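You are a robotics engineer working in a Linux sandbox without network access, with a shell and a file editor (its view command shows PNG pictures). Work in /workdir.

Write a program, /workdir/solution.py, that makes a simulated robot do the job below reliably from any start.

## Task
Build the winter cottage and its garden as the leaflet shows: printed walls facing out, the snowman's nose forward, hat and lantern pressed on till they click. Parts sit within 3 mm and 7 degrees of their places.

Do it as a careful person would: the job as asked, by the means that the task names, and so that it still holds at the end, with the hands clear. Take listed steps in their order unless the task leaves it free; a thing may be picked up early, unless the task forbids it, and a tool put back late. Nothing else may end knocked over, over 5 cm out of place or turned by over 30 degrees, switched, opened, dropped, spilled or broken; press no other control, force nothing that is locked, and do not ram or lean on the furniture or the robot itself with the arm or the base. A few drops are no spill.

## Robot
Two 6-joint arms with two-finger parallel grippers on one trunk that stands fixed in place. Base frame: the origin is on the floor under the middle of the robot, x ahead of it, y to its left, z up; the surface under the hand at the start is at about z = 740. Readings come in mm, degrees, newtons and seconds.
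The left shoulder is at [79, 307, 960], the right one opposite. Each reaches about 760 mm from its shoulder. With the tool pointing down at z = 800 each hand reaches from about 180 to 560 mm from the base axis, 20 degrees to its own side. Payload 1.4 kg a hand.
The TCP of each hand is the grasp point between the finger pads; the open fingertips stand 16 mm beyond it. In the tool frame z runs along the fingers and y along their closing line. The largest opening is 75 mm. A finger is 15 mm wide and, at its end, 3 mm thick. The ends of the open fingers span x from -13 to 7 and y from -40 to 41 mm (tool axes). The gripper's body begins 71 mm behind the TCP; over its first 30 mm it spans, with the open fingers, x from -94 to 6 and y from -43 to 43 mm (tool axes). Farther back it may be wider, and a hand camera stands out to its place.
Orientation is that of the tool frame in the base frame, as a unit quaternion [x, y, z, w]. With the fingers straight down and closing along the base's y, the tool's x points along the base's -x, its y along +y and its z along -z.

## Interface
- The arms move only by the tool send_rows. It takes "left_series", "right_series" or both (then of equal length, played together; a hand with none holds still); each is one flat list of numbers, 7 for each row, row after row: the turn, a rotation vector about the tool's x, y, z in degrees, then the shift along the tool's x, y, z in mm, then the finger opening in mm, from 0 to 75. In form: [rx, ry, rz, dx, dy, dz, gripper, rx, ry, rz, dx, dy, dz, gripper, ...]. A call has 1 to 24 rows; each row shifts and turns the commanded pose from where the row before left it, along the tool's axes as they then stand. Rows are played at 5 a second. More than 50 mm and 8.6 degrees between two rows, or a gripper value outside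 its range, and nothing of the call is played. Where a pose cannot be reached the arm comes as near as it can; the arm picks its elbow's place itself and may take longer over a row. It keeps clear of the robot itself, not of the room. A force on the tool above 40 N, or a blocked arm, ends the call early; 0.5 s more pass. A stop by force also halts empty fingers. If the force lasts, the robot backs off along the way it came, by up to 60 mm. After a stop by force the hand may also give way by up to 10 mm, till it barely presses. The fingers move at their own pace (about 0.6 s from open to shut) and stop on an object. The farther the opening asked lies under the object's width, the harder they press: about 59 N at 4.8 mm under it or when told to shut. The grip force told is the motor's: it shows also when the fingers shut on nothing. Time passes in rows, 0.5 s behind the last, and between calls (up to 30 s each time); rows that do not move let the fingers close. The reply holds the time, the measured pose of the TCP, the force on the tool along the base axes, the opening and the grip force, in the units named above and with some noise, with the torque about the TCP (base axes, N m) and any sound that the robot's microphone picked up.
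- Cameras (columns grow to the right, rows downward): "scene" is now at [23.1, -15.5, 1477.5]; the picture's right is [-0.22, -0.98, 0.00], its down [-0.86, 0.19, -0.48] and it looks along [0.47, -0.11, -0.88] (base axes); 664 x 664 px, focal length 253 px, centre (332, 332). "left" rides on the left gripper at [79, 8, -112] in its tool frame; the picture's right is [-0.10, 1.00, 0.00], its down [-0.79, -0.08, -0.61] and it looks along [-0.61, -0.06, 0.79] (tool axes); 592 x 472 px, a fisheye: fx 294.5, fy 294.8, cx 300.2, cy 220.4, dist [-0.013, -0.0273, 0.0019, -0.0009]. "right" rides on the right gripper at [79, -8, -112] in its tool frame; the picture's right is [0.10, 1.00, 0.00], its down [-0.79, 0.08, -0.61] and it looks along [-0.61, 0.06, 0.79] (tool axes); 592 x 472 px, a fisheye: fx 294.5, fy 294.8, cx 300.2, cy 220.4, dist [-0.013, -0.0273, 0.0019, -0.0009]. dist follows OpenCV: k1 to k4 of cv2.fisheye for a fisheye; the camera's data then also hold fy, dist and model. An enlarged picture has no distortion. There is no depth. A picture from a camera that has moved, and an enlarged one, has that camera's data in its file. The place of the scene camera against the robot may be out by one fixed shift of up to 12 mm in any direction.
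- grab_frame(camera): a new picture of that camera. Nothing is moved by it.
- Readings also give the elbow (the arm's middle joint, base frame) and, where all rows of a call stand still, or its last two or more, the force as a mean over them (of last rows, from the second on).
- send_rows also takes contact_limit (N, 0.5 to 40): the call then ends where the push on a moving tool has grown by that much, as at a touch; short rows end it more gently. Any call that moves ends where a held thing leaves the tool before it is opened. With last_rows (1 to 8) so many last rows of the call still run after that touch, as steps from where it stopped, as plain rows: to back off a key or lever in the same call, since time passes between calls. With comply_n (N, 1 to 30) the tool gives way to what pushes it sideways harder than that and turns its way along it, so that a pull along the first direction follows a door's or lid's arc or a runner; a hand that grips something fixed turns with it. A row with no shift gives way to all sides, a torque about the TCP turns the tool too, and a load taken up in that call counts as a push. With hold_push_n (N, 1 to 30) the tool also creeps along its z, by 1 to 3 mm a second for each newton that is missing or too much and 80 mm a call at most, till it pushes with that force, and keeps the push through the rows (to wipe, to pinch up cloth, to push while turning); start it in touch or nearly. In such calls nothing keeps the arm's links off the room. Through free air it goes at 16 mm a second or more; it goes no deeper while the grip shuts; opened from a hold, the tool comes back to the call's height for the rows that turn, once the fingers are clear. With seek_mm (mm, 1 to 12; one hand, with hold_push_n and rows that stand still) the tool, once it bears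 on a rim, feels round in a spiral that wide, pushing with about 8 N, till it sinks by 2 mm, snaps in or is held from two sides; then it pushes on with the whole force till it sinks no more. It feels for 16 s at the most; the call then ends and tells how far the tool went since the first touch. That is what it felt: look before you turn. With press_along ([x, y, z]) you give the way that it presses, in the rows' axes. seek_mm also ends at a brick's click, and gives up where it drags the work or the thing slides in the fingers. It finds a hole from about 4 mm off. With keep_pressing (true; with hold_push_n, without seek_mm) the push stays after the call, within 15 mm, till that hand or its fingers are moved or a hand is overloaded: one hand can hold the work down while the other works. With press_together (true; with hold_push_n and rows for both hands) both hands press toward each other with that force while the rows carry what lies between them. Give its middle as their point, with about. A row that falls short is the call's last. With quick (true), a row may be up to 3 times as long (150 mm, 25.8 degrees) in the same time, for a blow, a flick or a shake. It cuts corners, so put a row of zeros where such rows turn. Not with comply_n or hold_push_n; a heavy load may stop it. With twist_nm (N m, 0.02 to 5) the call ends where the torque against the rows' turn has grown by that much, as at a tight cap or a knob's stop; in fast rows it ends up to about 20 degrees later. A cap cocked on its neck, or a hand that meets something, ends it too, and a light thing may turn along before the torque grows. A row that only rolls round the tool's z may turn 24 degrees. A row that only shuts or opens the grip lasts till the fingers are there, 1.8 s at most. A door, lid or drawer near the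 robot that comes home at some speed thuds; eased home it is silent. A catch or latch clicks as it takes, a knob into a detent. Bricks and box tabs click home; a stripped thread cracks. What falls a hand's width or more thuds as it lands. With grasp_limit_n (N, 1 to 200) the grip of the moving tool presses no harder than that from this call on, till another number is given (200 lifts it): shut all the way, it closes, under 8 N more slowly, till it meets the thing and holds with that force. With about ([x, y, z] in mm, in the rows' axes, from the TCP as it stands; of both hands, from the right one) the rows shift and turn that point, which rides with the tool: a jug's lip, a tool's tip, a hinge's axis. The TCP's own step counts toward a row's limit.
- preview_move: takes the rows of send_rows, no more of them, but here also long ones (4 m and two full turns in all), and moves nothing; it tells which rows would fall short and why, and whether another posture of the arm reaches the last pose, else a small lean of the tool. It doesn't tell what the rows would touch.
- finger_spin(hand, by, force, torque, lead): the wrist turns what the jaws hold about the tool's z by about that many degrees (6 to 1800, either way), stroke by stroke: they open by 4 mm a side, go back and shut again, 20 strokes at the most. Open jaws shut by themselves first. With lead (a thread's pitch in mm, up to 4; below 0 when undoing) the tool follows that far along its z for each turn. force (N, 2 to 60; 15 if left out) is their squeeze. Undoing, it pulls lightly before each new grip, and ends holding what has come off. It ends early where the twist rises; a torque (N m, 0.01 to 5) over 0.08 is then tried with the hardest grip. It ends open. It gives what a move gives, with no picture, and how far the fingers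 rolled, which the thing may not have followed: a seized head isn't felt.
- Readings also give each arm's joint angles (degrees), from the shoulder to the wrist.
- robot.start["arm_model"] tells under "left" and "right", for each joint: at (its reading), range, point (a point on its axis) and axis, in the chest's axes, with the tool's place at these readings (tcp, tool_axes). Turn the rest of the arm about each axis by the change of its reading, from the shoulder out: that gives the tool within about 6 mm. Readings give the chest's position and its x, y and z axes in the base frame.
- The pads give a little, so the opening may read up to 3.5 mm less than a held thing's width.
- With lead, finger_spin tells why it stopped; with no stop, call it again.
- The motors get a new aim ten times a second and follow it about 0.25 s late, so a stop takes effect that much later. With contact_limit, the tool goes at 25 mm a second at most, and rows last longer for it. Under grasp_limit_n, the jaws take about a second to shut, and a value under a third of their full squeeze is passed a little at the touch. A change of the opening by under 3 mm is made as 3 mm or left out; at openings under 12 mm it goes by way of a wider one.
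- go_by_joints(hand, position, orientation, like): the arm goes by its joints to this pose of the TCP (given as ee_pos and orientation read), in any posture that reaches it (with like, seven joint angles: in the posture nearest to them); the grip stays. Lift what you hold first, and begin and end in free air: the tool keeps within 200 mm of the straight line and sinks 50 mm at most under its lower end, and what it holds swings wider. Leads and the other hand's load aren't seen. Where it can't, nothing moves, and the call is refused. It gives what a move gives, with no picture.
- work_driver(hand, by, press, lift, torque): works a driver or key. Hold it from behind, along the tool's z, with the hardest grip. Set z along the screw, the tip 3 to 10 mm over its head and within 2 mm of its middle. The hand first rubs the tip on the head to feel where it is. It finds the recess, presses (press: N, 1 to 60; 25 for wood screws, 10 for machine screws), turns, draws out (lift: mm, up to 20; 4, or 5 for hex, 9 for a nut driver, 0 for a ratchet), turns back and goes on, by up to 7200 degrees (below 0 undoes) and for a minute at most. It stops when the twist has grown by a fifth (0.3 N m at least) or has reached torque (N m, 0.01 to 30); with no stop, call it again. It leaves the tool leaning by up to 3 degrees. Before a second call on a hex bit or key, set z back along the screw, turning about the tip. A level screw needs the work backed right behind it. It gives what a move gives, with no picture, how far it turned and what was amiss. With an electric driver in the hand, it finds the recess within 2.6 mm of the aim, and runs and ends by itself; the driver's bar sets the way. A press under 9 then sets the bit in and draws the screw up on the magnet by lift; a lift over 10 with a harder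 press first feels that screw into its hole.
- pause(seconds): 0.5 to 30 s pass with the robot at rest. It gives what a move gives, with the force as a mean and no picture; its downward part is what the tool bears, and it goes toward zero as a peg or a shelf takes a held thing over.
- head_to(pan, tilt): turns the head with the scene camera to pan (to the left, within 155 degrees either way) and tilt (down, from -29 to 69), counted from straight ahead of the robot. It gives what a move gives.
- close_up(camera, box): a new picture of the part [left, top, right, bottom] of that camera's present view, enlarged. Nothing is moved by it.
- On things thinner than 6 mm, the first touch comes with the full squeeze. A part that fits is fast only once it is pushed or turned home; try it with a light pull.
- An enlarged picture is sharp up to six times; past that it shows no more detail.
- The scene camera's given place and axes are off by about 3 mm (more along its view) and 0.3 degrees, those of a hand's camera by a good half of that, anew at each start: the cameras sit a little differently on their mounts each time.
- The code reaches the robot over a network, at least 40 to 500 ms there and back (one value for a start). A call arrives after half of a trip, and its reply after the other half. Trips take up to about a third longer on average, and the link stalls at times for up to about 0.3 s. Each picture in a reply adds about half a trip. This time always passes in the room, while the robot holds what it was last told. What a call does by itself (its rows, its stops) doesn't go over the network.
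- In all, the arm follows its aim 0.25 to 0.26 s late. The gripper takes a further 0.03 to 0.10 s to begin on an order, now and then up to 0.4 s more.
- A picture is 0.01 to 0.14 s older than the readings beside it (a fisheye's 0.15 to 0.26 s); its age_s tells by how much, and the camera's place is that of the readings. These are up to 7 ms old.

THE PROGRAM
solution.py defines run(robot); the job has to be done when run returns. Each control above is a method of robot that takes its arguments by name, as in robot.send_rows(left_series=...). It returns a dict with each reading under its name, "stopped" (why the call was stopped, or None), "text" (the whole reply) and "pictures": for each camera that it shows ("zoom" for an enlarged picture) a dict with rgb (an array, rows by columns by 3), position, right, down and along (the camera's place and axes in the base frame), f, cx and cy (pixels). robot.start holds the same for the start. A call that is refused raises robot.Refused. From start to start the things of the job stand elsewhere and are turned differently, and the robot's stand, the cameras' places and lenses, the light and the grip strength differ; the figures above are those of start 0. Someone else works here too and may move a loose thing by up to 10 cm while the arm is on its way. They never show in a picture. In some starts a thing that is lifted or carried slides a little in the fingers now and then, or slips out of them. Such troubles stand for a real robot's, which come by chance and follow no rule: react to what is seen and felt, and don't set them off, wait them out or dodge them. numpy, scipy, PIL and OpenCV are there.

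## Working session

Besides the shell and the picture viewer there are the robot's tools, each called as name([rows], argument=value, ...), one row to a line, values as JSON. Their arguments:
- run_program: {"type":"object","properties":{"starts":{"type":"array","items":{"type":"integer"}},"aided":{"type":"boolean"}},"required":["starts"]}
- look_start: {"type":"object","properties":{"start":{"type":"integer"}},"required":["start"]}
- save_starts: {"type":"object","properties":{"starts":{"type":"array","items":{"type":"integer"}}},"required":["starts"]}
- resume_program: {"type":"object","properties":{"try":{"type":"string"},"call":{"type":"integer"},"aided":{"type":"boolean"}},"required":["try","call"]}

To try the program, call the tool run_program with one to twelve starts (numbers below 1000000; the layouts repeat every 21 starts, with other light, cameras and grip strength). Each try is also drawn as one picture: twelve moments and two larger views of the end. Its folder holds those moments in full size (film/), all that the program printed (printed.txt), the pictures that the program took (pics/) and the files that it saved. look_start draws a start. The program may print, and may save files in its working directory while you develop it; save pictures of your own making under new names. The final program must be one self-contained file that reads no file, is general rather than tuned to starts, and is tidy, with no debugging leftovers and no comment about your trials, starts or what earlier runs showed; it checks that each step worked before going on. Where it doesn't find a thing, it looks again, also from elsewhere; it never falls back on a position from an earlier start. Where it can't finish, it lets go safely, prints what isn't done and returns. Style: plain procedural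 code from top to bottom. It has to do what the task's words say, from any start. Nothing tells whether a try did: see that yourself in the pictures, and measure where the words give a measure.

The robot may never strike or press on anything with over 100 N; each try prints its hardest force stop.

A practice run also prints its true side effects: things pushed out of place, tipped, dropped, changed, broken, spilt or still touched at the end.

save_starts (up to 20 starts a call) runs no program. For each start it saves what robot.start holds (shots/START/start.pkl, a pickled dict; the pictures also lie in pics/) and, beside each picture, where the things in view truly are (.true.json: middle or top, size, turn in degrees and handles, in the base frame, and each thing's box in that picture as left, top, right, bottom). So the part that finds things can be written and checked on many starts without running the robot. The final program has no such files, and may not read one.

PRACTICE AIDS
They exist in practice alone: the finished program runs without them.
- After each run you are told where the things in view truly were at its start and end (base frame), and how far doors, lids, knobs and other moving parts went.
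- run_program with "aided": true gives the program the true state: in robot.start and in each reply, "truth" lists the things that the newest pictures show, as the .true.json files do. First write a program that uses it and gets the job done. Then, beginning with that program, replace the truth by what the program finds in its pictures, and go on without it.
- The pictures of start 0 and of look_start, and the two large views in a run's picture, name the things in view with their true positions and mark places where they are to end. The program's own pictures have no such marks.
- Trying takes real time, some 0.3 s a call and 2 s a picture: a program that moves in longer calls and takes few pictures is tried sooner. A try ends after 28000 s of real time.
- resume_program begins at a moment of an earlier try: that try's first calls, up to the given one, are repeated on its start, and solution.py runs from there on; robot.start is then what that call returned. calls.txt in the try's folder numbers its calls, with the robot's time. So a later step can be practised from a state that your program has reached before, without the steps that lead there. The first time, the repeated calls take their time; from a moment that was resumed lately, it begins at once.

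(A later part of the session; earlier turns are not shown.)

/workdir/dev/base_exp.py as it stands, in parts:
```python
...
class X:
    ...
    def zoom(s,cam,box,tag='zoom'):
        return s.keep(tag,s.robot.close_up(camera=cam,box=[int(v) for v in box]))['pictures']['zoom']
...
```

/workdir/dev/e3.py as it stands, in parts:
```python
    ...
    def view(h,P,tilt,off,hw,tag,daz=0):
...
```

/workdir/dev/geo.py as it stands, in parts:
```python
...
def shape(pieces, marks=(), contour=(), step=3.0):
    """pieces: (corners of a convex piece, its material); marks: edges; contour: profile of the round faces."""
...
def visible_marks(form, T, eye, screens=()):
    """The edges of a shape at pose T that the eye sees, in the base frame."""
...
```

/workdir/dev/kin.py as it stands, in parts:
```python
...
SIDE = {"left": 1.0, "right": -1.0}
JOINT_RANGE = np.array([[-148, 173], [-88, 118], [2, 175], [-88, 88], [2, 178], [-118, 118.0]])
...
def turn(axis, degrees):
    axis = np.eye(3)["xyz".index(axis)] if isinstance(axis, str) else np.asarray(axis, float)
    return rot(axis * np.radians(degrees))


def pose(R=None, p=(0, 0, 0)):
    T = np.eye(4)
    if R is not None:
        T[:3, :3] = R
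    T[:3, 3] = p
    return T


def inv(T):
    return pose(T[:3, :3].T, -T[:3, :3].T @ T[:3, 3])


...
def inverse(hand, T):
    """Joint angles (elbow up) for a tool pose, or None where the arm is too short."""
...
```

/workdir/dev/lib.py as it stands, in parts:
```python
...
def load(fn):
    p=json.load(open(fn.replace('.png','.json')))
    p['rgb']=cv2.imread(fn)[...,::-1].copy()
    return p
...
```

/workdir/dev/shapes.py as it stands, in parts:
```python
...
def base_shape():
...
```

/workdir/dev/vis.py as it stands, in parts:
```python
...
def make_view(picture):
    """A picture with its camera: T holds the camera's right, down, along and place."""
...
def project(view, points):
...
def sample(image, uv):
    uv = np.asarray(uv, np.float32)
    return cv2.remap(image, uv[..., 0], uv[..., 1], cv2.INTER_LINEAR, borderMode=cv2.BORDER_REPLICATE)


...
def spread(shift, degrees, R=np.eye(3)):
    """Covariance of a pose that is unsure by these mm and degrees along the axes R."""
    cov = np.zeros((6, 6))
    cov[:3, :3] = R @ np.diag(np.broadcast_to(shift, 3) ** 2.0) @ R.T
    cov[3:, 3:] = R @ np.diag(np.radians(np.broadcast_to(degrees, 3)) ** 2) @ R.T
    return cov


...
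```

View /workdir/pics/a.png

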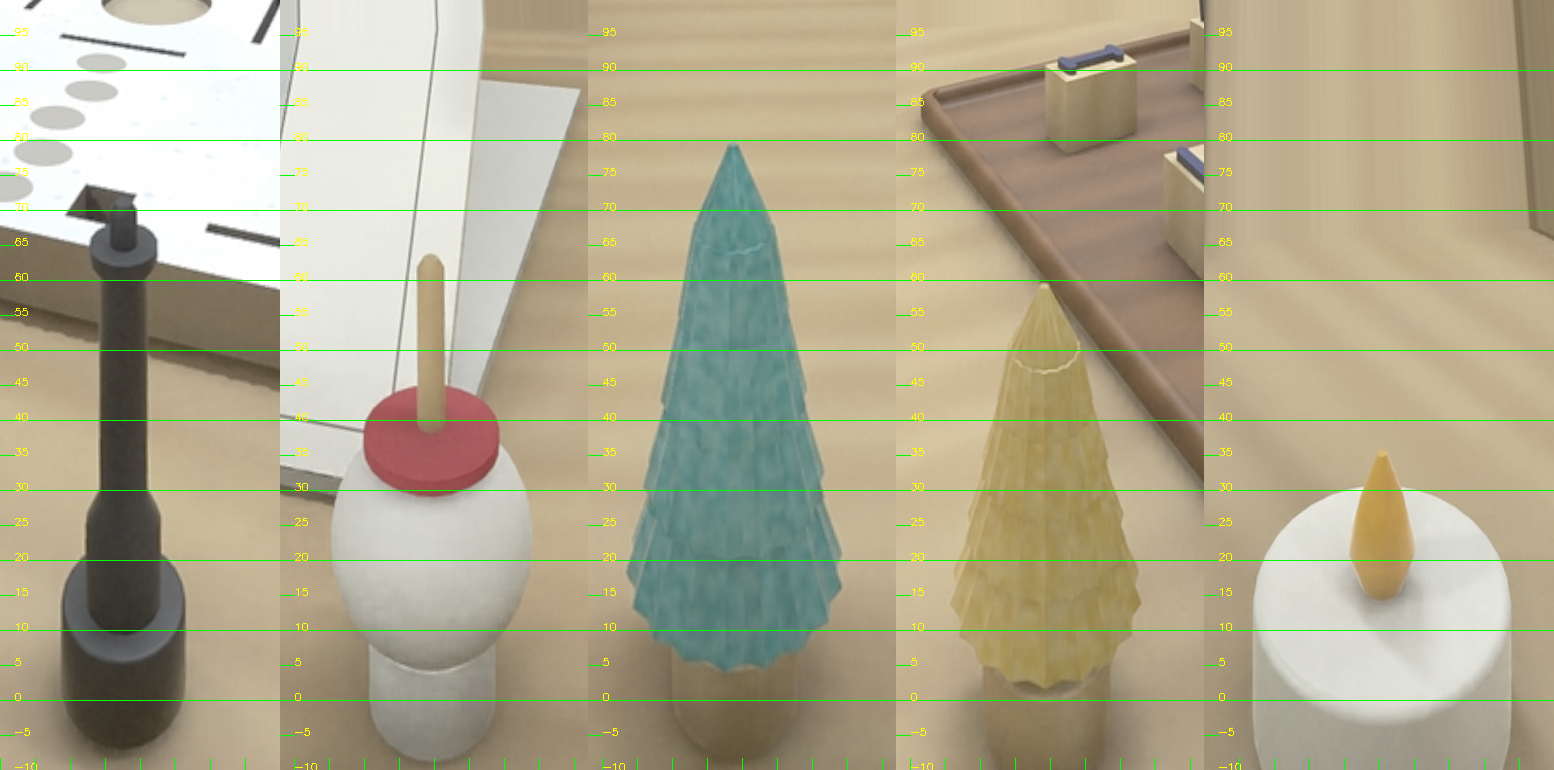

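```bash
cd /workdir; cat >> dev/lib.py <<'EOF'
def rectify(v,O,ax,up,x0,x1,z0,z1,S,grid=10,gamma=0.7):
    a=np.arange(x0,x1,1/S);z=np.arange(z1,z0,-1/S);A,Z=np.meshgrid(a,z)
    X=np.array(O,float)+A[...,None]*np.array(ax,float)+Z[...,None]*np.array(up,float)
    im=sample(v['rgb'],project(v,X));im=(255*(im/255)**gamma).astype(np.uint8)[...,::-1].copy()
    for t in range(-200,200,grid):
        y=int((z1-t)*S);x=int((t-x0)*S)
        cv2.putText(im,str(t),(0,y),0,0.3,(0,255,255));cv2.putText(im,str(t),(x,im.shape[0]-2),0,0.3,(0,255,255))
        for u in range(-200,200,grid): cv2.circle(im,(int((u-x0)*S),y),1,(0,255,0),-1)
    return im
def hcat(ims):
    H=max(i.shape[0] for i in ims)
    return np.hstack([np.pad(i,((0,H-i.shape[0]),(0,0),(0,0))) for i in ims])
def vcat(ims):
    W=max(i.shape[1] for i in ims)
    return np.vstack([np.pad(i,((0,0),(0,W-i.shape[1]),(0,0))) for i in ims])
EOF
cat > /tmp/p3.py <<'EOF'
import sys,time;sys.path.insert(0,'/workdir/dev')
from lib import *
B=base_shape()
TB=pose(turn('z',-90),(470,-60,758))
vs=[make_view(load(f)) for f in sorted(glob.glob('runs/004_start13/pics/*zoom.png'))]
fm=lambda view,T:visible_marks(B,T,view['T'][:3,3])
f=fit(vs,fm,TB,TB[:3,3],spread(8,[0.3,0.3,1]))
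f=fit(vs,fm,f['T'],TB[:3,3],spread(8,[0.3,0.3,1]),False)
print(f['share'],f['T'],np.sqrt(np.diag(f['cov'])))
for v in vs: v['T']=TB@inv(f['T'])@v['T']
v=vs[0]
ims=[rectify(v,(518-1.5,258,758),(0,-1,0),(0,0,1),-45,45,-10,105,5),rectify(v,(558-1.5,258,758),(0,-1,0),(0,0,1),-45,45,-10,105,5),
vcat([rectify(v,(438-1.5,258,758),(0,-1,0),(0,0,1),-45,45,-5,62,5),rectify(v,(478-1.5,154,758),(0,-1,0),(0,0,1),-40,40,-5,35,6)])]
im2=[rectify(v,(498,206,758),(0,-1,0),(1,0,0),-120,120,-100,100,2.5,20),rectify(vs[2],(498,-320,758),(0,-1,0),(1,0,0),-100,100,-100,100,2.5,20)]
cv2.imwrite('pics/a.png',vcat([hcat(ims),hcat(im2)]))
EOF
python3 /tmp/p3.py
```

```text
0.970582317737393 [[  0.     1.    -0.   465.94]
 [ -1.     0.    -0.   -49.23]
 [ -0.     0.     1.   759.75]
 [  0.     0.     0.     1.  ]] [0.19 0.05 0.3  0.   0.   0.  ]
```

View /workdir/pics/a.png

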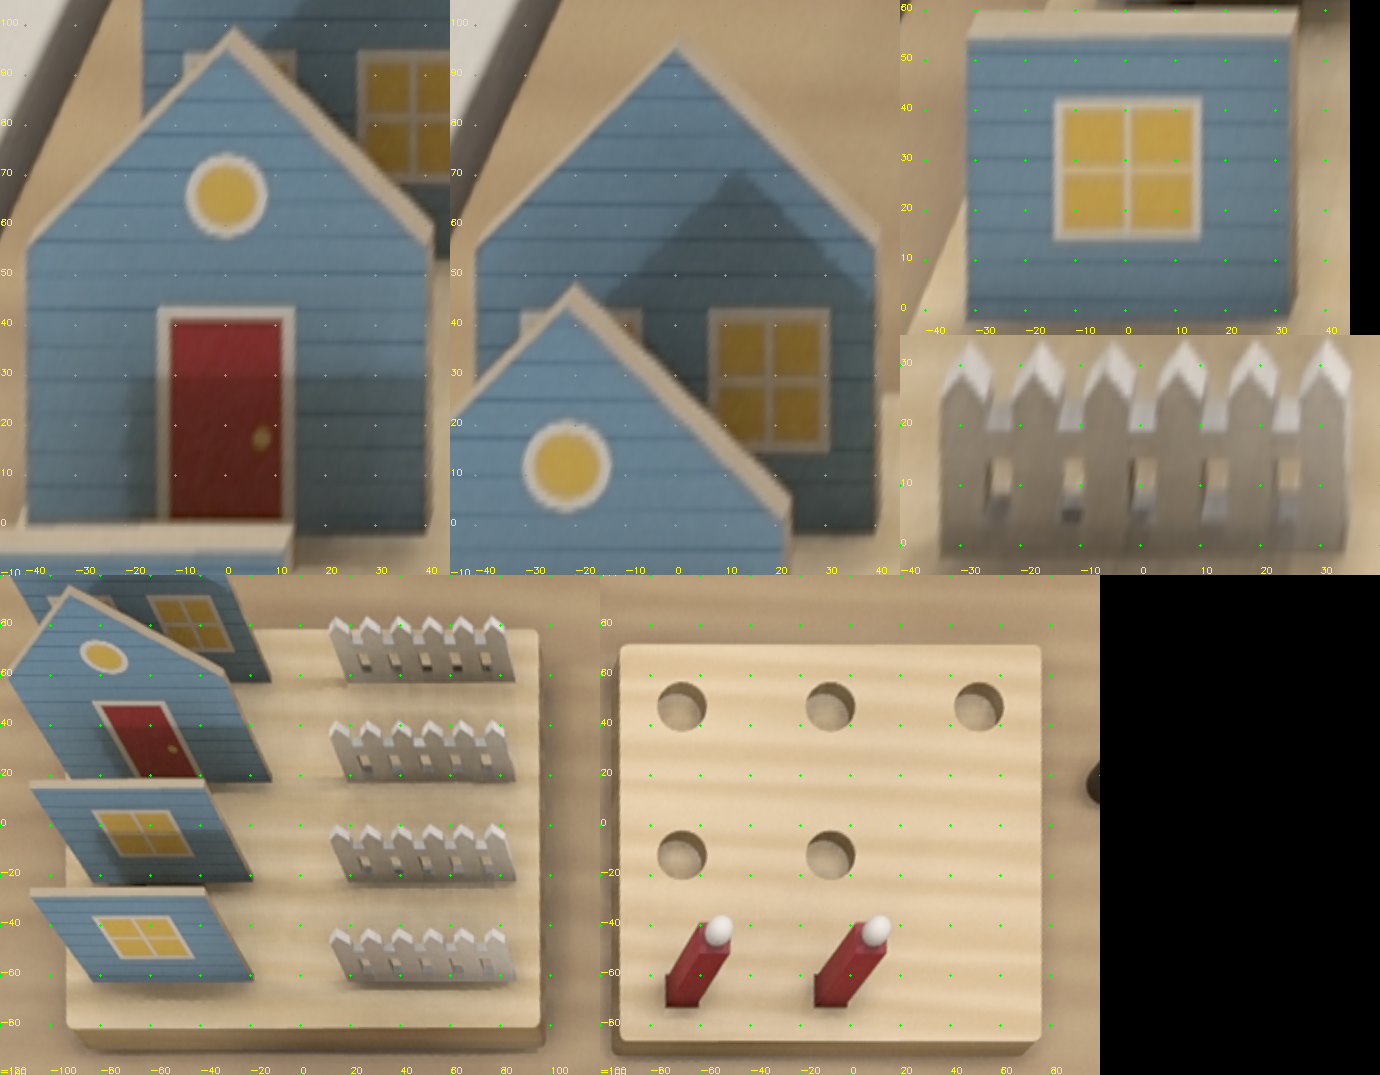

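```bash
cd /workdir; cat >> dev/lib.py <<'EOF'
def layout(i):
    d={}
    for c in ['scene','left','right']:
        for th in json.load(open(f'/workdir/shots/{i}/pics/000_{c}.true.json'))['things']:
            d[(th['name'],tuple(th['centre']))]=th
    return list(d.values())
EOF
cat > /tmp/re.py <<'EOF'
import sys,time;sys.path.insert(0,'/workdir/dev')
from lib import *
DOWN=np.diag([-1.,1,-1])
def ok(h,T):
    q=inverse(h,T)
    return q is not None and np.all(q>JOINT_RANGE[:,0]+3) and np.all(q<JOINT_RANGE[:,1]-3) and q[2]>25
taus=np.arange(-65,66,5)
def feas(h,T,zg,oop=0):
    return np.array([[all(ok(h,pose(None,(0,0,l))@T@pose(turn('x',oop)@turn('y',t)@turn('z',s)@DOWN,(0,0,zg))) for l in(0,16)) for t in taus] for s in(0,180)])
def mt(m): return '%2d'%np.abs(taus[m.any(0)]).min() if m.any() else '--'
for i in range(20):
    L=layout(i);b=[t for t in L if 'base' in t['name']][0]
    TB=pose(turn('z',b['yaw']),b['centre'][:2]+[758])
    g=lambda n:sorted([pose(turn('z',t['yaw']),t['centre'][:2]+[756]) for t in L if t['name']==n],key=lambda T:T[0,3])
    jobs=[('win',g('window gable')[0],(0,69.5,180),85),('door',g('door gable')[0],(0,.5,0),85),('L',g('side wall')[1],(-38.5,35,-90),50),('R',g('side wall')[0],(38.5,35,90),50),
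      ('f3',g('picket fence')[3],(-117,-34,90),26),('f2',g('picket fence')[2],(-68,-76,0),26),('f1',g('picket fence')[1],(68,-76,0),26),('f0',g('picket fence')[0],(117,-34,90),26)]
    s=''
    for n,T,(x,y,a),zg in jobs:
        P=TB@pose(turn('z',a),(x,y,0))
        pk={h:feas(h,T,zg) for h in SIDE};pl={h:feas(h,P,zg) for h in SIDE}
        if n[0]=='f':
            for h in SIDE: pl[h]|=feas(h,P@pose(turn('z',180)),zg)
        s+=' %s %s,%s>%s,%s=%s|'%(n,mt(pk['left']),mt(pk['right']),mt(pl['left']),mt(pl['right']),mt((pk['left']&pl['left'])|(pk['right']&pl['right'])))
    print('%2d'%i,s)
EOF
python3 /tmp/re.py
```

```text
Traceback (most recent call last):
  File "/tmp/re.py", line 2, in <module>
    from lib import *
  File "/workdir/dev/lib.py", line 1, in <module>
    import json,glob,pickle,os
  File "/tmp/re.py", line 3, in <module>
    DOWN=np.diag([-1.,1,-1])
NameError: name 'np' is not defined
```

```bash
cd /workdir; mv /tmp/re.py /tmp/reach.py; rm -rf /tmp/__pycache__; python3 /tmp/reach.py
```

```text
 0  win --,-->--,--=--| door  0,-->55, 0=55| L  0,65>45,20=65| R  0,50>--,15=--| f3 60,-->15,10=60| f2  5,55>15, 0=25| f1  0,40>45, 0=40| f0  0,30>--, 0=30|
 1  win --,-->65,20=--| door  0,-->45, 0=45| L  0,65>40,15=65| R  0,55>65, 5=65| f3 60,-->10, 5=60| f2 10,60>10, 0=30| f1  0,45>40, 0=40| f0  0,30>--, 0=30|
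 2  win  0,-->35,10=35| door  0,65>15, 0=15| L  0,55>10, 5=10| R  0,45>25, 0=25| f3  0,50> 0, 5= 0| f2  0,40> 0, 0= 0| f1  0,30> 5, 0= 5| f0  0,20>30, 0=20|
 3  win  0,-->30, 0=30| door  0,--> 5, 0= 5| L  0,60> 5, 0= 5| R  0,50>20, 0=20| f3  0,60> 0, 0= 0| f2  0,45> 0, 0= 0| f1  0,35> 5, 0= 5| f0  0,25>25, 0=25|
 4  win  0,-->15, 0=15| door  0,65> 0, 0= 0| L  0,55> 0, 0= 0| R  0,50>15, 0=15| f3  0,45> 0, 0= 0| f2  0,40> 0, 0= 0| f1  0,30> 0, 0= 0| f0  0,25> 5, 0= 5|
 5  win  0,-->40, 5=--| door  0,-->20, 0=20| L  0,65>15, 5=15| R  0,55>30, 0=30| f3  0,55> 0, 5= 0| f2  0,45> 0, 0= 0| f1  0,40>10, 0=10| f0  0,30>35, 0=30|
 6  win --,--> 5,65=--| door  5,-->10,45=--| L  0,--> 0,50= 0| R  0,--> 0,--= 0| f3 --,--> 0,10=--| f2  0,--> 0,15= 0| f1  0,-->30,45=30| f0  0,-->--,--=--|
 7  win  0,--> 5, 0= 5| door  0,65> 0, 0= 0| L  0,60> 0, 0= 0| R  0,55> 5, 0= 5| f3  0,45> 0, 0= 0| f2  0,35> 0, 0= 0| f1  0,30> 0, 0= 0| f0  0,25> 5, 0= 5|
 8  win  0,-->35,10=--| door  0,-->25, 0=25| L  0,65>20,10=20| R  0,55>30, 0=30| f3  0,60> 0,10= 0| f2  0,50> 0, 0= 0| f1  0,40>10, 0=10| f0  0,30>35, 0=30|
 9  win  0,-->55,15=--| door  0,-->30, 0=30| L  0,-->25,15=25| R  0,60>45,10=45| f3  0,--> 0,15= 0| f2  0,60> 0, 0= 0| f1  0,45>25, 0=25| f0  0,35>55, 0=35|
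10  win  0,65>15, 0=15| door  0,55> 0, 0= 0| L  0,50> 0, 0= 0| R  0,40>15, 0=15| f3  0,40> 0, 0= 0| f2  0,30> 0, 0= 0| f1  0,25> 0, 0= 0| f0  0,20> 5, 0= 5|
11  win 20,-->60,25=--| door  0,-->40, 0=40| L  0,65>40,15=40| R  0,55>60,10=60| f3 10,--> 5, 5=30| f2  0,55> 5, 0= 5| f1  0,40>35, 0=35| f0  0,30>--, 0=30|
12  win  0,-->60, 0=--| door  0,60>40, 0=40| L  0,50>40, 5=50| R  0,40>65, 0=65| f3 10,55> 5, 0=30| f2  0,40> 5, 0= 5| f1  0,25>40, 0=25| f0  0,15>--, 0=15|
13  win  0,-->45, 5=--| door  0,-->25, 0=25| L  0,-->20,15=20| R  0,55>35, 5=35| f3  0,--> 0,10= 0| f2  0,55> 0, 0= 0| f1  0,40>20, 0=20| f0  0,30>45, 0=30|
14  win --,-->--,40=--| door --,-->50, 0=--| L  0,-->40,20=--| R  0,60>60,10=60| f3 --,-->10,10=--| f2 35,-->10, 0=50| f1  0,55>40, 0=40| f0  0,40>--, 0=40|
15  win  0,-->55,15=--| door  0,-->30, 5=30| L  0,65>25,20=25| R  0,55>35,10=35| f3  0,--> 0,20= 0| f2  0,55> 0, 0= 0| f1  0,40>15, 0=15| f0  0,30>40, 0=30|
16  win  0,-->15,25=15| door  0,--> 0, 5= 0| L  0,--> 5,15= 5| R  0,-->15, 5=15| f3  0,--> 0,20= 0| f2  0,65> 0, 0= 0| f1  0,50> 0, 0= 0| f0  0,45>15, 0=15|
17  win --,-->65,15=--| door  0,-->35, 5=35| L  0,-->25,20=25| R  0,65>40,10=40| f3 10,--> 0,20=30| f2  0,60> 0, 0= 0| f1  0,45>20, 0=20| f0  0,40>45, 0=40|
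18  win  0,-->50, 5=50| door  0,-->25, 0=25| L  0,60>20,10=20| R  0,50>35, 0=35| f3  0,55> 0, 5= 0| f2  0,40> 0, 0= 0| f1  0,35>15, 0=15| f0  0,25>40, 0=25|
19  win  0,-->20,15=20| door  0,--> 0, 0= 0| L  0,--> 0,10= 0| R  0,-->15, 0=15| f3  0,--> 0,10= 0| f2  0,55> 0, 0= 0| f1  0,45> 0, 0= 0| f0  0,40>20, 0=20|
```

```bash
cd /workdir; ls -la dev runs; wc -l dev/*.py
```

```text
dev:
total 76
drwxr-xr-x 2 agent agent 4096 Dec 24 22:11 .
drwxr-xr-x 7 agent agent 4096 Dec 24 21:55 ..
-rw-r--r-- 1 agent agent 2308 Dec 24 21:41 base_exp.py
-rw-r--r-- 1 agent agent 1393 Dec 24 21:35 e1.py
-rw-r--r-- 1 agent agent  712 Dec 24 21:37 e2.py
-rw-r--r-- 1 agent agent 1118 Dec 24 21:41 e3.py
-rw-r--r-- 1 agent agent 2031 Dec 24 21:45 e4.py
-rw-r--r-- 1 agent agent 1923 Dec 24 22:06 e5.py
-rw-r--r-- 1 agent agent 7127 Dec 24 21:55 geo.py
-rw-r--r-- 1 agent agent  175 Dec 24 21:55 head.py
-rw-r--r-- 1 agent agent 3663 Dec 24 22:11 kin.py
-rw-r--r-- 1 agent agent 2333 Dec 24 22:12 lib.py
-rw-r--r-- 1 agent agent  866 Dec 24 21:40 ortho.py
-rw-r--r-- 1 agent agent 1439 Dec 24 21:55 shapes.py
-rw-r--r-- 1 agent agent  751 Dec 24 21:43 sheet.py
-rw-r--r-- 1 agent agent 9059 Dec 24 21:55 vis.py

runs:
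total 76
drwxr-xr-x 19 agent agent 4096 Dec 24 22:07 .
drwxr-xr-x  7 agent agent 4096 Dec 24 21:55 ..
drwxr-xr-x  4 agent agent 4096 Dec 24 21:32 002_start0
drwxr-xr-x  4 agent agent 4096 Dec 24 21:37 003_start0
drwxr-xr-x  4 agent agent 4096 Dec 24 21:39 004_start1
drwxr-xr-x  4 agent agent 4096 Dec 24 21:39 004_start12
drwxr-xr-x  4 agent agent 4096 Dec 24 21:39 004_start13
drwxr-xr-x  4 agent agent 4096 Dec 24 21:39 004_start2
drwxr-xr-x  4 agent agent 4096 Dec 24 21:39 004_start3
drwxr-xr-x  4 agent agent 4096 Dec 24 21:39 004_start5
drwxr-xr-x  4 agent agent 4096 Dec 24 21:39 004_start6
drwxr-xr-x  4 agent agent 4096 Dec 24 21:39 004_start7
drwxr-xr-x  4 agent agent 4096 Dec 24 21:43 005_start1
drwxr-xr-x  4 agent agent 4096 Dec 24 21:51 006_start13
drwxr-xr-x  4 agent agent 4096 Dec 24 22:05 007_start13
drwxr-xr-x  4 agent agent 4096 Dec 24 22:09 008_start13
drwxr-xr-x  4 agent agent 4096 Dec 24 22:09 008_start34
drwxr-xr-x  4 agent agent 4096 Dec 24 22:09 008_start55
drwxr-xr-x  4 agent agent 4096 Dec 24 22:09 008_start76
   50 dev/base_exp.py
   38 dev/e1.py
   15 dev/e2.py
   26 dev/e3.py
   48 dev/e4.py
   51 dev/e5.py
  155 dev/geo.py
    6 dev/head.py
  103 dev/kin.py
   49 dev/lib.py
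   20 dev/ortho.py
   28 dev/shapes.py
   14 dev/sheet.py
  174 dev/vis.py
  777 total
```

```bash
cd /workdir/dev; cat head.py kin.py geo.py
```

```text
import cv2
import numpy as np
from scipy.ndimage import gaussian_filter1d
from scipy.spatial import ConvexHull
from scipy.spatial.transform import Rotation
PIXEL_CENTRE = 0.5
import numpy as np
from scipy.spatial.transform import Rotation

SIDE = {"left": 1.0, "right": -1.0}
JOINT_RANGE = np.array([[-148, 173], [-88, 118], [2, 175], [-88, 88], [2, 178], [-118, 118.0]])


def rot(vector):
    """Rotation matrix of a rotation vector in radians."""
    x, y, z = vector
    a = np.sqrt(x * x + y * y + z * z)
    K = np.array([[0, -z, y], [z, 0, -x], [-y, x, 0.0]])
    if a < 1e-9:
        return np.eye(3) + K
    return np.eye(3) + np.sin(a) / a * K + (1 - np.cos(a)) / (a * a) * K @ K


def rotvec(R):
    return Rotation.from_matrix(R).as_rotvec()


def turn(axis, degrees):
    axis = np.eye(3)["xyz".index(axis)] if isinstance(axis, str) else np.asarray(axis, float)
    return rot(axis * np.radians(degrees))


def pose(R=None, p=(0, 0, 0)):
    T = np.eye(4)
    if R is not None:
        T[:3, :3] = R
    T[:3, 3] = p
    return T


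def inv(T):
    return pose(T[:3, :3].T, -T[:3, :3].T @ T[:3, 3])


def apply(T, points):
    return np.asarray(points, float) @ T[:3, :3].T + T[:3, 3]


def arm_frames(hand, q):
    """Joint points, joint axes and the tool's pose at joint angles q (degrees)."""
    s = SIDE[hand]
    points = np.array([[60, 300 * s, 919.1], [80, 300 * s, 960], [80, 300 * s, 1224], [20, 300 * s, 1469],
                       [20, 300 * s, 1543], [20, 300 * s, 1543.0]])
    axes = np.array([[0, 0, -s], [0, 1, 0], [0, 1, 0], [0, 1, 0], [-s, 0, 0], [0, 1, 0.0]])
    T = np.eye(4)
    for i in range(6):
        R = turn(axes[i], q[i])
        step = pose(R, points[i] - R @ points[i])
        points[i], axes[i] = apply(T, points[i]), T[:3, :3] @ axes[i]
        T = T @ step
    return points, axes, T @ pose(np.array([[1, 0, 0], [0, 0, -s], [0, s, 0]]), (64, 133.7 * s, 1543))


def forward(hand, q):
    return arm_frames(hand, q)[2]


def inverse(hand, T):
    """Joint angles (elbow up) for a tool pose, or None where the arm is too short."""
    s = SIDE[hand]
    R = T[:3, :3]
    wrist = T[:3, 3] - 44 * R[:, 0] - 166.3 * R[:, 2] - np.array([60, 300 * s, 960])
    azimuth = np.arctan2(wrist[1], wrist[0])
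    local = rot((0, 0, -azimuth)) @ R
    z = local[:, 2]
    q5 = np.arccos(np.clip(-s * z[1], -1, 1))
    pitch = np.arctan2(z[0], z[2]) % (2 * np.pi)
    rest = (rot((0, pitch, 0)) @ rot((-s * q5, 0, 0))).T @ local[:, 0]
    q6 = np.arctan2(-rest[2], rest[0])
    r = np.hypot(wrist[0], wrist[1]) - 20 - 74 * np.sin(pitch)
    h = wrist[2] - 74 * np.cos(pitch)
    upper, fore, bend = 264.0, np.hypot(60, 245), np.arctan2(60, 245)
    c = (r * r + h * h - upper ** 2 - fore ** 2) / (2 * upper * fore)
    if abs(c) >= 1:
        return None
    elbow = np.arccos(c)
    q2 = np.arctan2(r, h) - np.arctan2(fore * np.sin(elbow), upper + fore * c)
    q3 = elbow + bend
    return np.degrees([-s * azimuth, q2, q3, pitch - q2 - q3, q5, q6])


def read_pose(reply, hand):
    return pose(Rotation.from_quat(reply[hand + "_orientation"]).as_matrix(), reply[hand + "_ee_pos"])


def read_joints(reply, hand):
    return np.array(reply[hand + "_joint angles"], float)[[0, 1, 3, 4, 5, 6]]


def best_joints(reply, hand):
    """The joint angles that agree best with the rounded readings of joints, elbow and tool."""
    q = read_joints(reply, hand)
    points, axes, T = arm_frames(hand, q)
    told = read_pose(reply, hand)
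    tool = np.radians(np.cross(axes, T[:3, 3] - points)).T
    elbow = np.radians(np.cross(axes, points[2] - points)).T * [1, 1, 0, 0, 0, 0]
    A = np.vstack([np.eye(6) / 0.035, tool / 0.08, elbow / 0.35])
    b = np.hstack([np.zeros(6), (told[:3, 3] - T[:3, 3]) / 0.08, (reply[hand + "_elbow"] - points[2]) / 0.35])
    return q + np.linalg.lstsq(A, b, rcond=None)[0]


# ---------------------------------------------------------------- shapes

def solid(points):
    """A convex piece: its faces as half-spaces, and a sphere around it."""
    points = np.asarray(points, float)
    faces = np.unique(ConvexHull(points).equations.round(5), axis=0)
    centre = (points.min(0) + points.max(0)) / 2
    return {"normals": faces[:, :3], "offsets": faces[:, 3], "centre": centre, "corners": points,
            "radius": np.linalg.norm(points - centre, axis=1).max()}


def box(x0, x1, y0, y1, z0, z1):
    return np.array([[x, y, z] for x in (x0, x1) for y in (y0, y1) for z in (z0, z1)], float)


def ring(r, z, n=24, centre=(0, 0)):
    a = np.arange(n) * 2 * np.pi / n
    return np.stack([centre[0] + r * np.cos(a), centre[1] + r * np.sin(a), np.full(n, float(z))], 1)


def line_marks(a, b, step=2.0, bright=(0, 0, 0), trim=0.6):
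    """Points along a straight edge, as rows of: point, tangent, way to the brighter side (zero if unknown)."""
    a, b = np.asarray(a, float), np.asarray(b, float)
    length = np.linalg.norm(b - a)
    n = max(2, int(round(length / step)))
    trim = min(trim, length / 4)
    t = (b - a) / length
    points = a + np.outer(trim + (np.arange(n) + 0.5) / n * (length - 2 * trim), t)
    return np.hstack([points, np.tile(t, (n, 1)), np.tile(bright, (n, 1))])


def loop_marks(corners, step=2.0, bright=0):
    """Edges of a closed outline; for a level, counter-clockwise one, bright is +1 inside or -1 outside."""
    corners = np.asarray(corners, float)
    marks = []
    for a, b in zip(corners, np.roll(corners, -1, 0)):
        inward = np.cross([0, 0, 1], b - a) / np.linalg.norm(b - a)
        marks.append(line_marks(a, b, step, bright * inward))
    return np.vstack(marks)


def circle_marks(r, z, centre=(0, 0), step=2.0, bright=0):
    n = max(16, int(2 * np.pi * r / step))
    out = ring(1, 0, n)
    return np.hstack([ring(r, z, n, centre), np.cross([0, 0, 1], out), -bright * out])


def rectangle(cx, cy, lx, ly, z):
    return [(cx - lx / 2, cy - ly / 2, z), (cx + lx / 2, cy - ly / 2, z),
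            (cx + lx / 2, cy + ly / 2, z), (cx - lx / 2, cy + ly / 2, z)]


def surface_points(corners, step):
    """Points with normals spread over the faces of a convex piece."""
    hull = ConvexHull(corners)
    rows = []
    for triangle, face in zip(hull.simplices, hull.equations):
        a, b, c = hull.points[triangle]
        n = int(np.ceil(max(np.linalg.norm(b - a), np.linalg.norm(c - a), np.linalg.norm(c - b)) / step * 1.5))
        i, j = np.nonzero(np.add.outer(np.arange(n + 1), np.arange(n + 1)) <= n)
        points = a + np.outer(i / n, b - a) + np.outer(j / n, c - a)
        rows.append(np.hstack([points, np.tile(face[:3], (len(i), 1))]))
    rows = np.vstack(rows)
    return rows[np.unique(np.round(rows[:, :3] / step + 0.21), axis=0, return_index=True)[1]]


def shape(pieces, marks=(), contour=(), step=3.0):
    """pieces: (corners of a convex piece, its material); marks: edges; contour: profile of the round faces."""
    solids = [solid(corners) for corners, _ in pieces]
    skin, materials = [], []
    for corners, material in pieces:
        rows = surface_points(corners, step)
        rows = rows[distance_to(solids, rows[:, :3] + 0.4 * rows[:, 3:]) > 0]
        skin.append(rows)
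        materials += [material] * len(rows)
    skin = np.vstack(skin)
    corners = np.vstack([c for c, _ in pieces])
    centre = (corners.min(0) + corners.max(0)) / 2
    return {"solids": solids, "marks": np.vstack(marks) if len(marks) else np.zeros((0, 9)),
            "contour": np.array(contour, float).reshape(-1, 4), "skin": skin, "materials": np.array(materials),
            "corners": corners, "centre": centre, "radius": np.linalg.norm(corners - centre, axis=1).max()}


def turned_shape(sections, circles, pieces=(), marks=(), step=2.0):
    """A round part. sections: convex (radius, height) profiles with materials; circles: its sharp rims."""
    contour, pieces = [], list(pieces)
    for profile, material in sections:
        pieces.append((np.vstack([ring(r, z, 20) for r, z in profile]), material))
        for (r0, z0), (r1, z1) in zip(profile, profile[1:]):
            length = np.hypot(r1 - r0, z1 - z0)
            n = max(1, int(round(length / 1.2)))
            for t in (np.arange(n) + 0.5) / n:
                contour.append((r0 + t * (r1 - r0), z0 + t * (z1 - z0), (z1 - z0) / length, (r0 - r1) / length))
    marks = list(marks) + [circle_marks(r, z, step=1.4) for r, z in circles]
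    return shape(pieces, marks, contour, step)


def distance_to(solids, points):
    """Distance of each point from the nearest piece (negative inside; never too large)."""
    best = np.full(len(points), np.inf)
    for piece in solids:
        best = np.minimum(best, (points @ piece["normals"].T + piece["offsets"]).max(1))
    return best


def hidden(solids, eye, points, grow):
    """Which points are hidden from the eye by the pieces, these grown by so many mm."""
    out = np.zeros(len(points), bool)
    rays = points - eye
    squares = (rays * rays).sum(1)
    for piece in solids:
        t = np.clip(rays @ (piece["centre"] - eye) / squares, 0, 1)
        near = np.linalg.norm(eye + t[:, None] * rays - piece["centre"], axis=1) < piece["radius"] + abs(grow)
        near = np.nonzero(near & ~out)[0]
        if len(near) == 0:
            continue
        start = piece["normals"] @ eye + piece["offsets"] - grow
        slope = rays[near] @ piece["normals"].T
        slope[np.abs(slope) < 1e-9] = 1e-9
        t = -start / slope
        enter = np.where(slope < 0, t, 0).max(1)
        leave = np.where(slope > 0, t, 1).min(1)
        out[near] = np.maximum(enter, 0) < np.minimum(leave, 1)
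    return out


def covered(screens, eye, points):
    """screens: (shape, pose, margin) of everything that may stand in the way."""
    out = np.zeros(len(points), bool)
    for form, T, margin in screens:
        back = inv(T)
        out |= hidden(form["solids"], apply(back, eye), apply(back, points), margin)
    return out


def visible_marks(form, T, eye, screens=()):
    """The edges of a shape at pose T that the eye sees, in the base frame."""
    local = apply(inv(T), eye)
    marks = [form["marks"]]
    if len(form["contour"]):
        r, z, nr, nz = form["contour"].T
        c = (nr * r + nz * (z - local[2])) / np.maximum(nr * np.hypot(local[0], local[1]), 1e-9)
        ok = np.abs(c) < 0.98
        for sign in (-1, 1):
            a = np.arctan2(local[1], local[0]) + sign * np.arccos(c[ok])
            points = np.stack([r[ok] * np.cos(a), r[ok] * np.sin(a), z[ok]], 1)
            tangents = np.cross(np.stack([nr[ok] * np.cos(a), nr[ok] * np.sin(a), nz[ok]], 1), points - local)
            tangents /= np.linalg.norm(tangents, axis=1, keepdims=True)
            marks.append(np.hstack([points, tangents, 0 * points]))
    marks = np.vstack(marks)
    marks = marks[~hidden(form["solids"], local, marks[:, :3], -0.08)]
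    marks = np.hstack([apply(T, marks[:, :3]), marks[:, 3:6] @ T[:3, :3].T, marks[:, 6:] @ T[:3, :3].T])
    return marks[~covered(screens, eye, marks[:, :3])]
```

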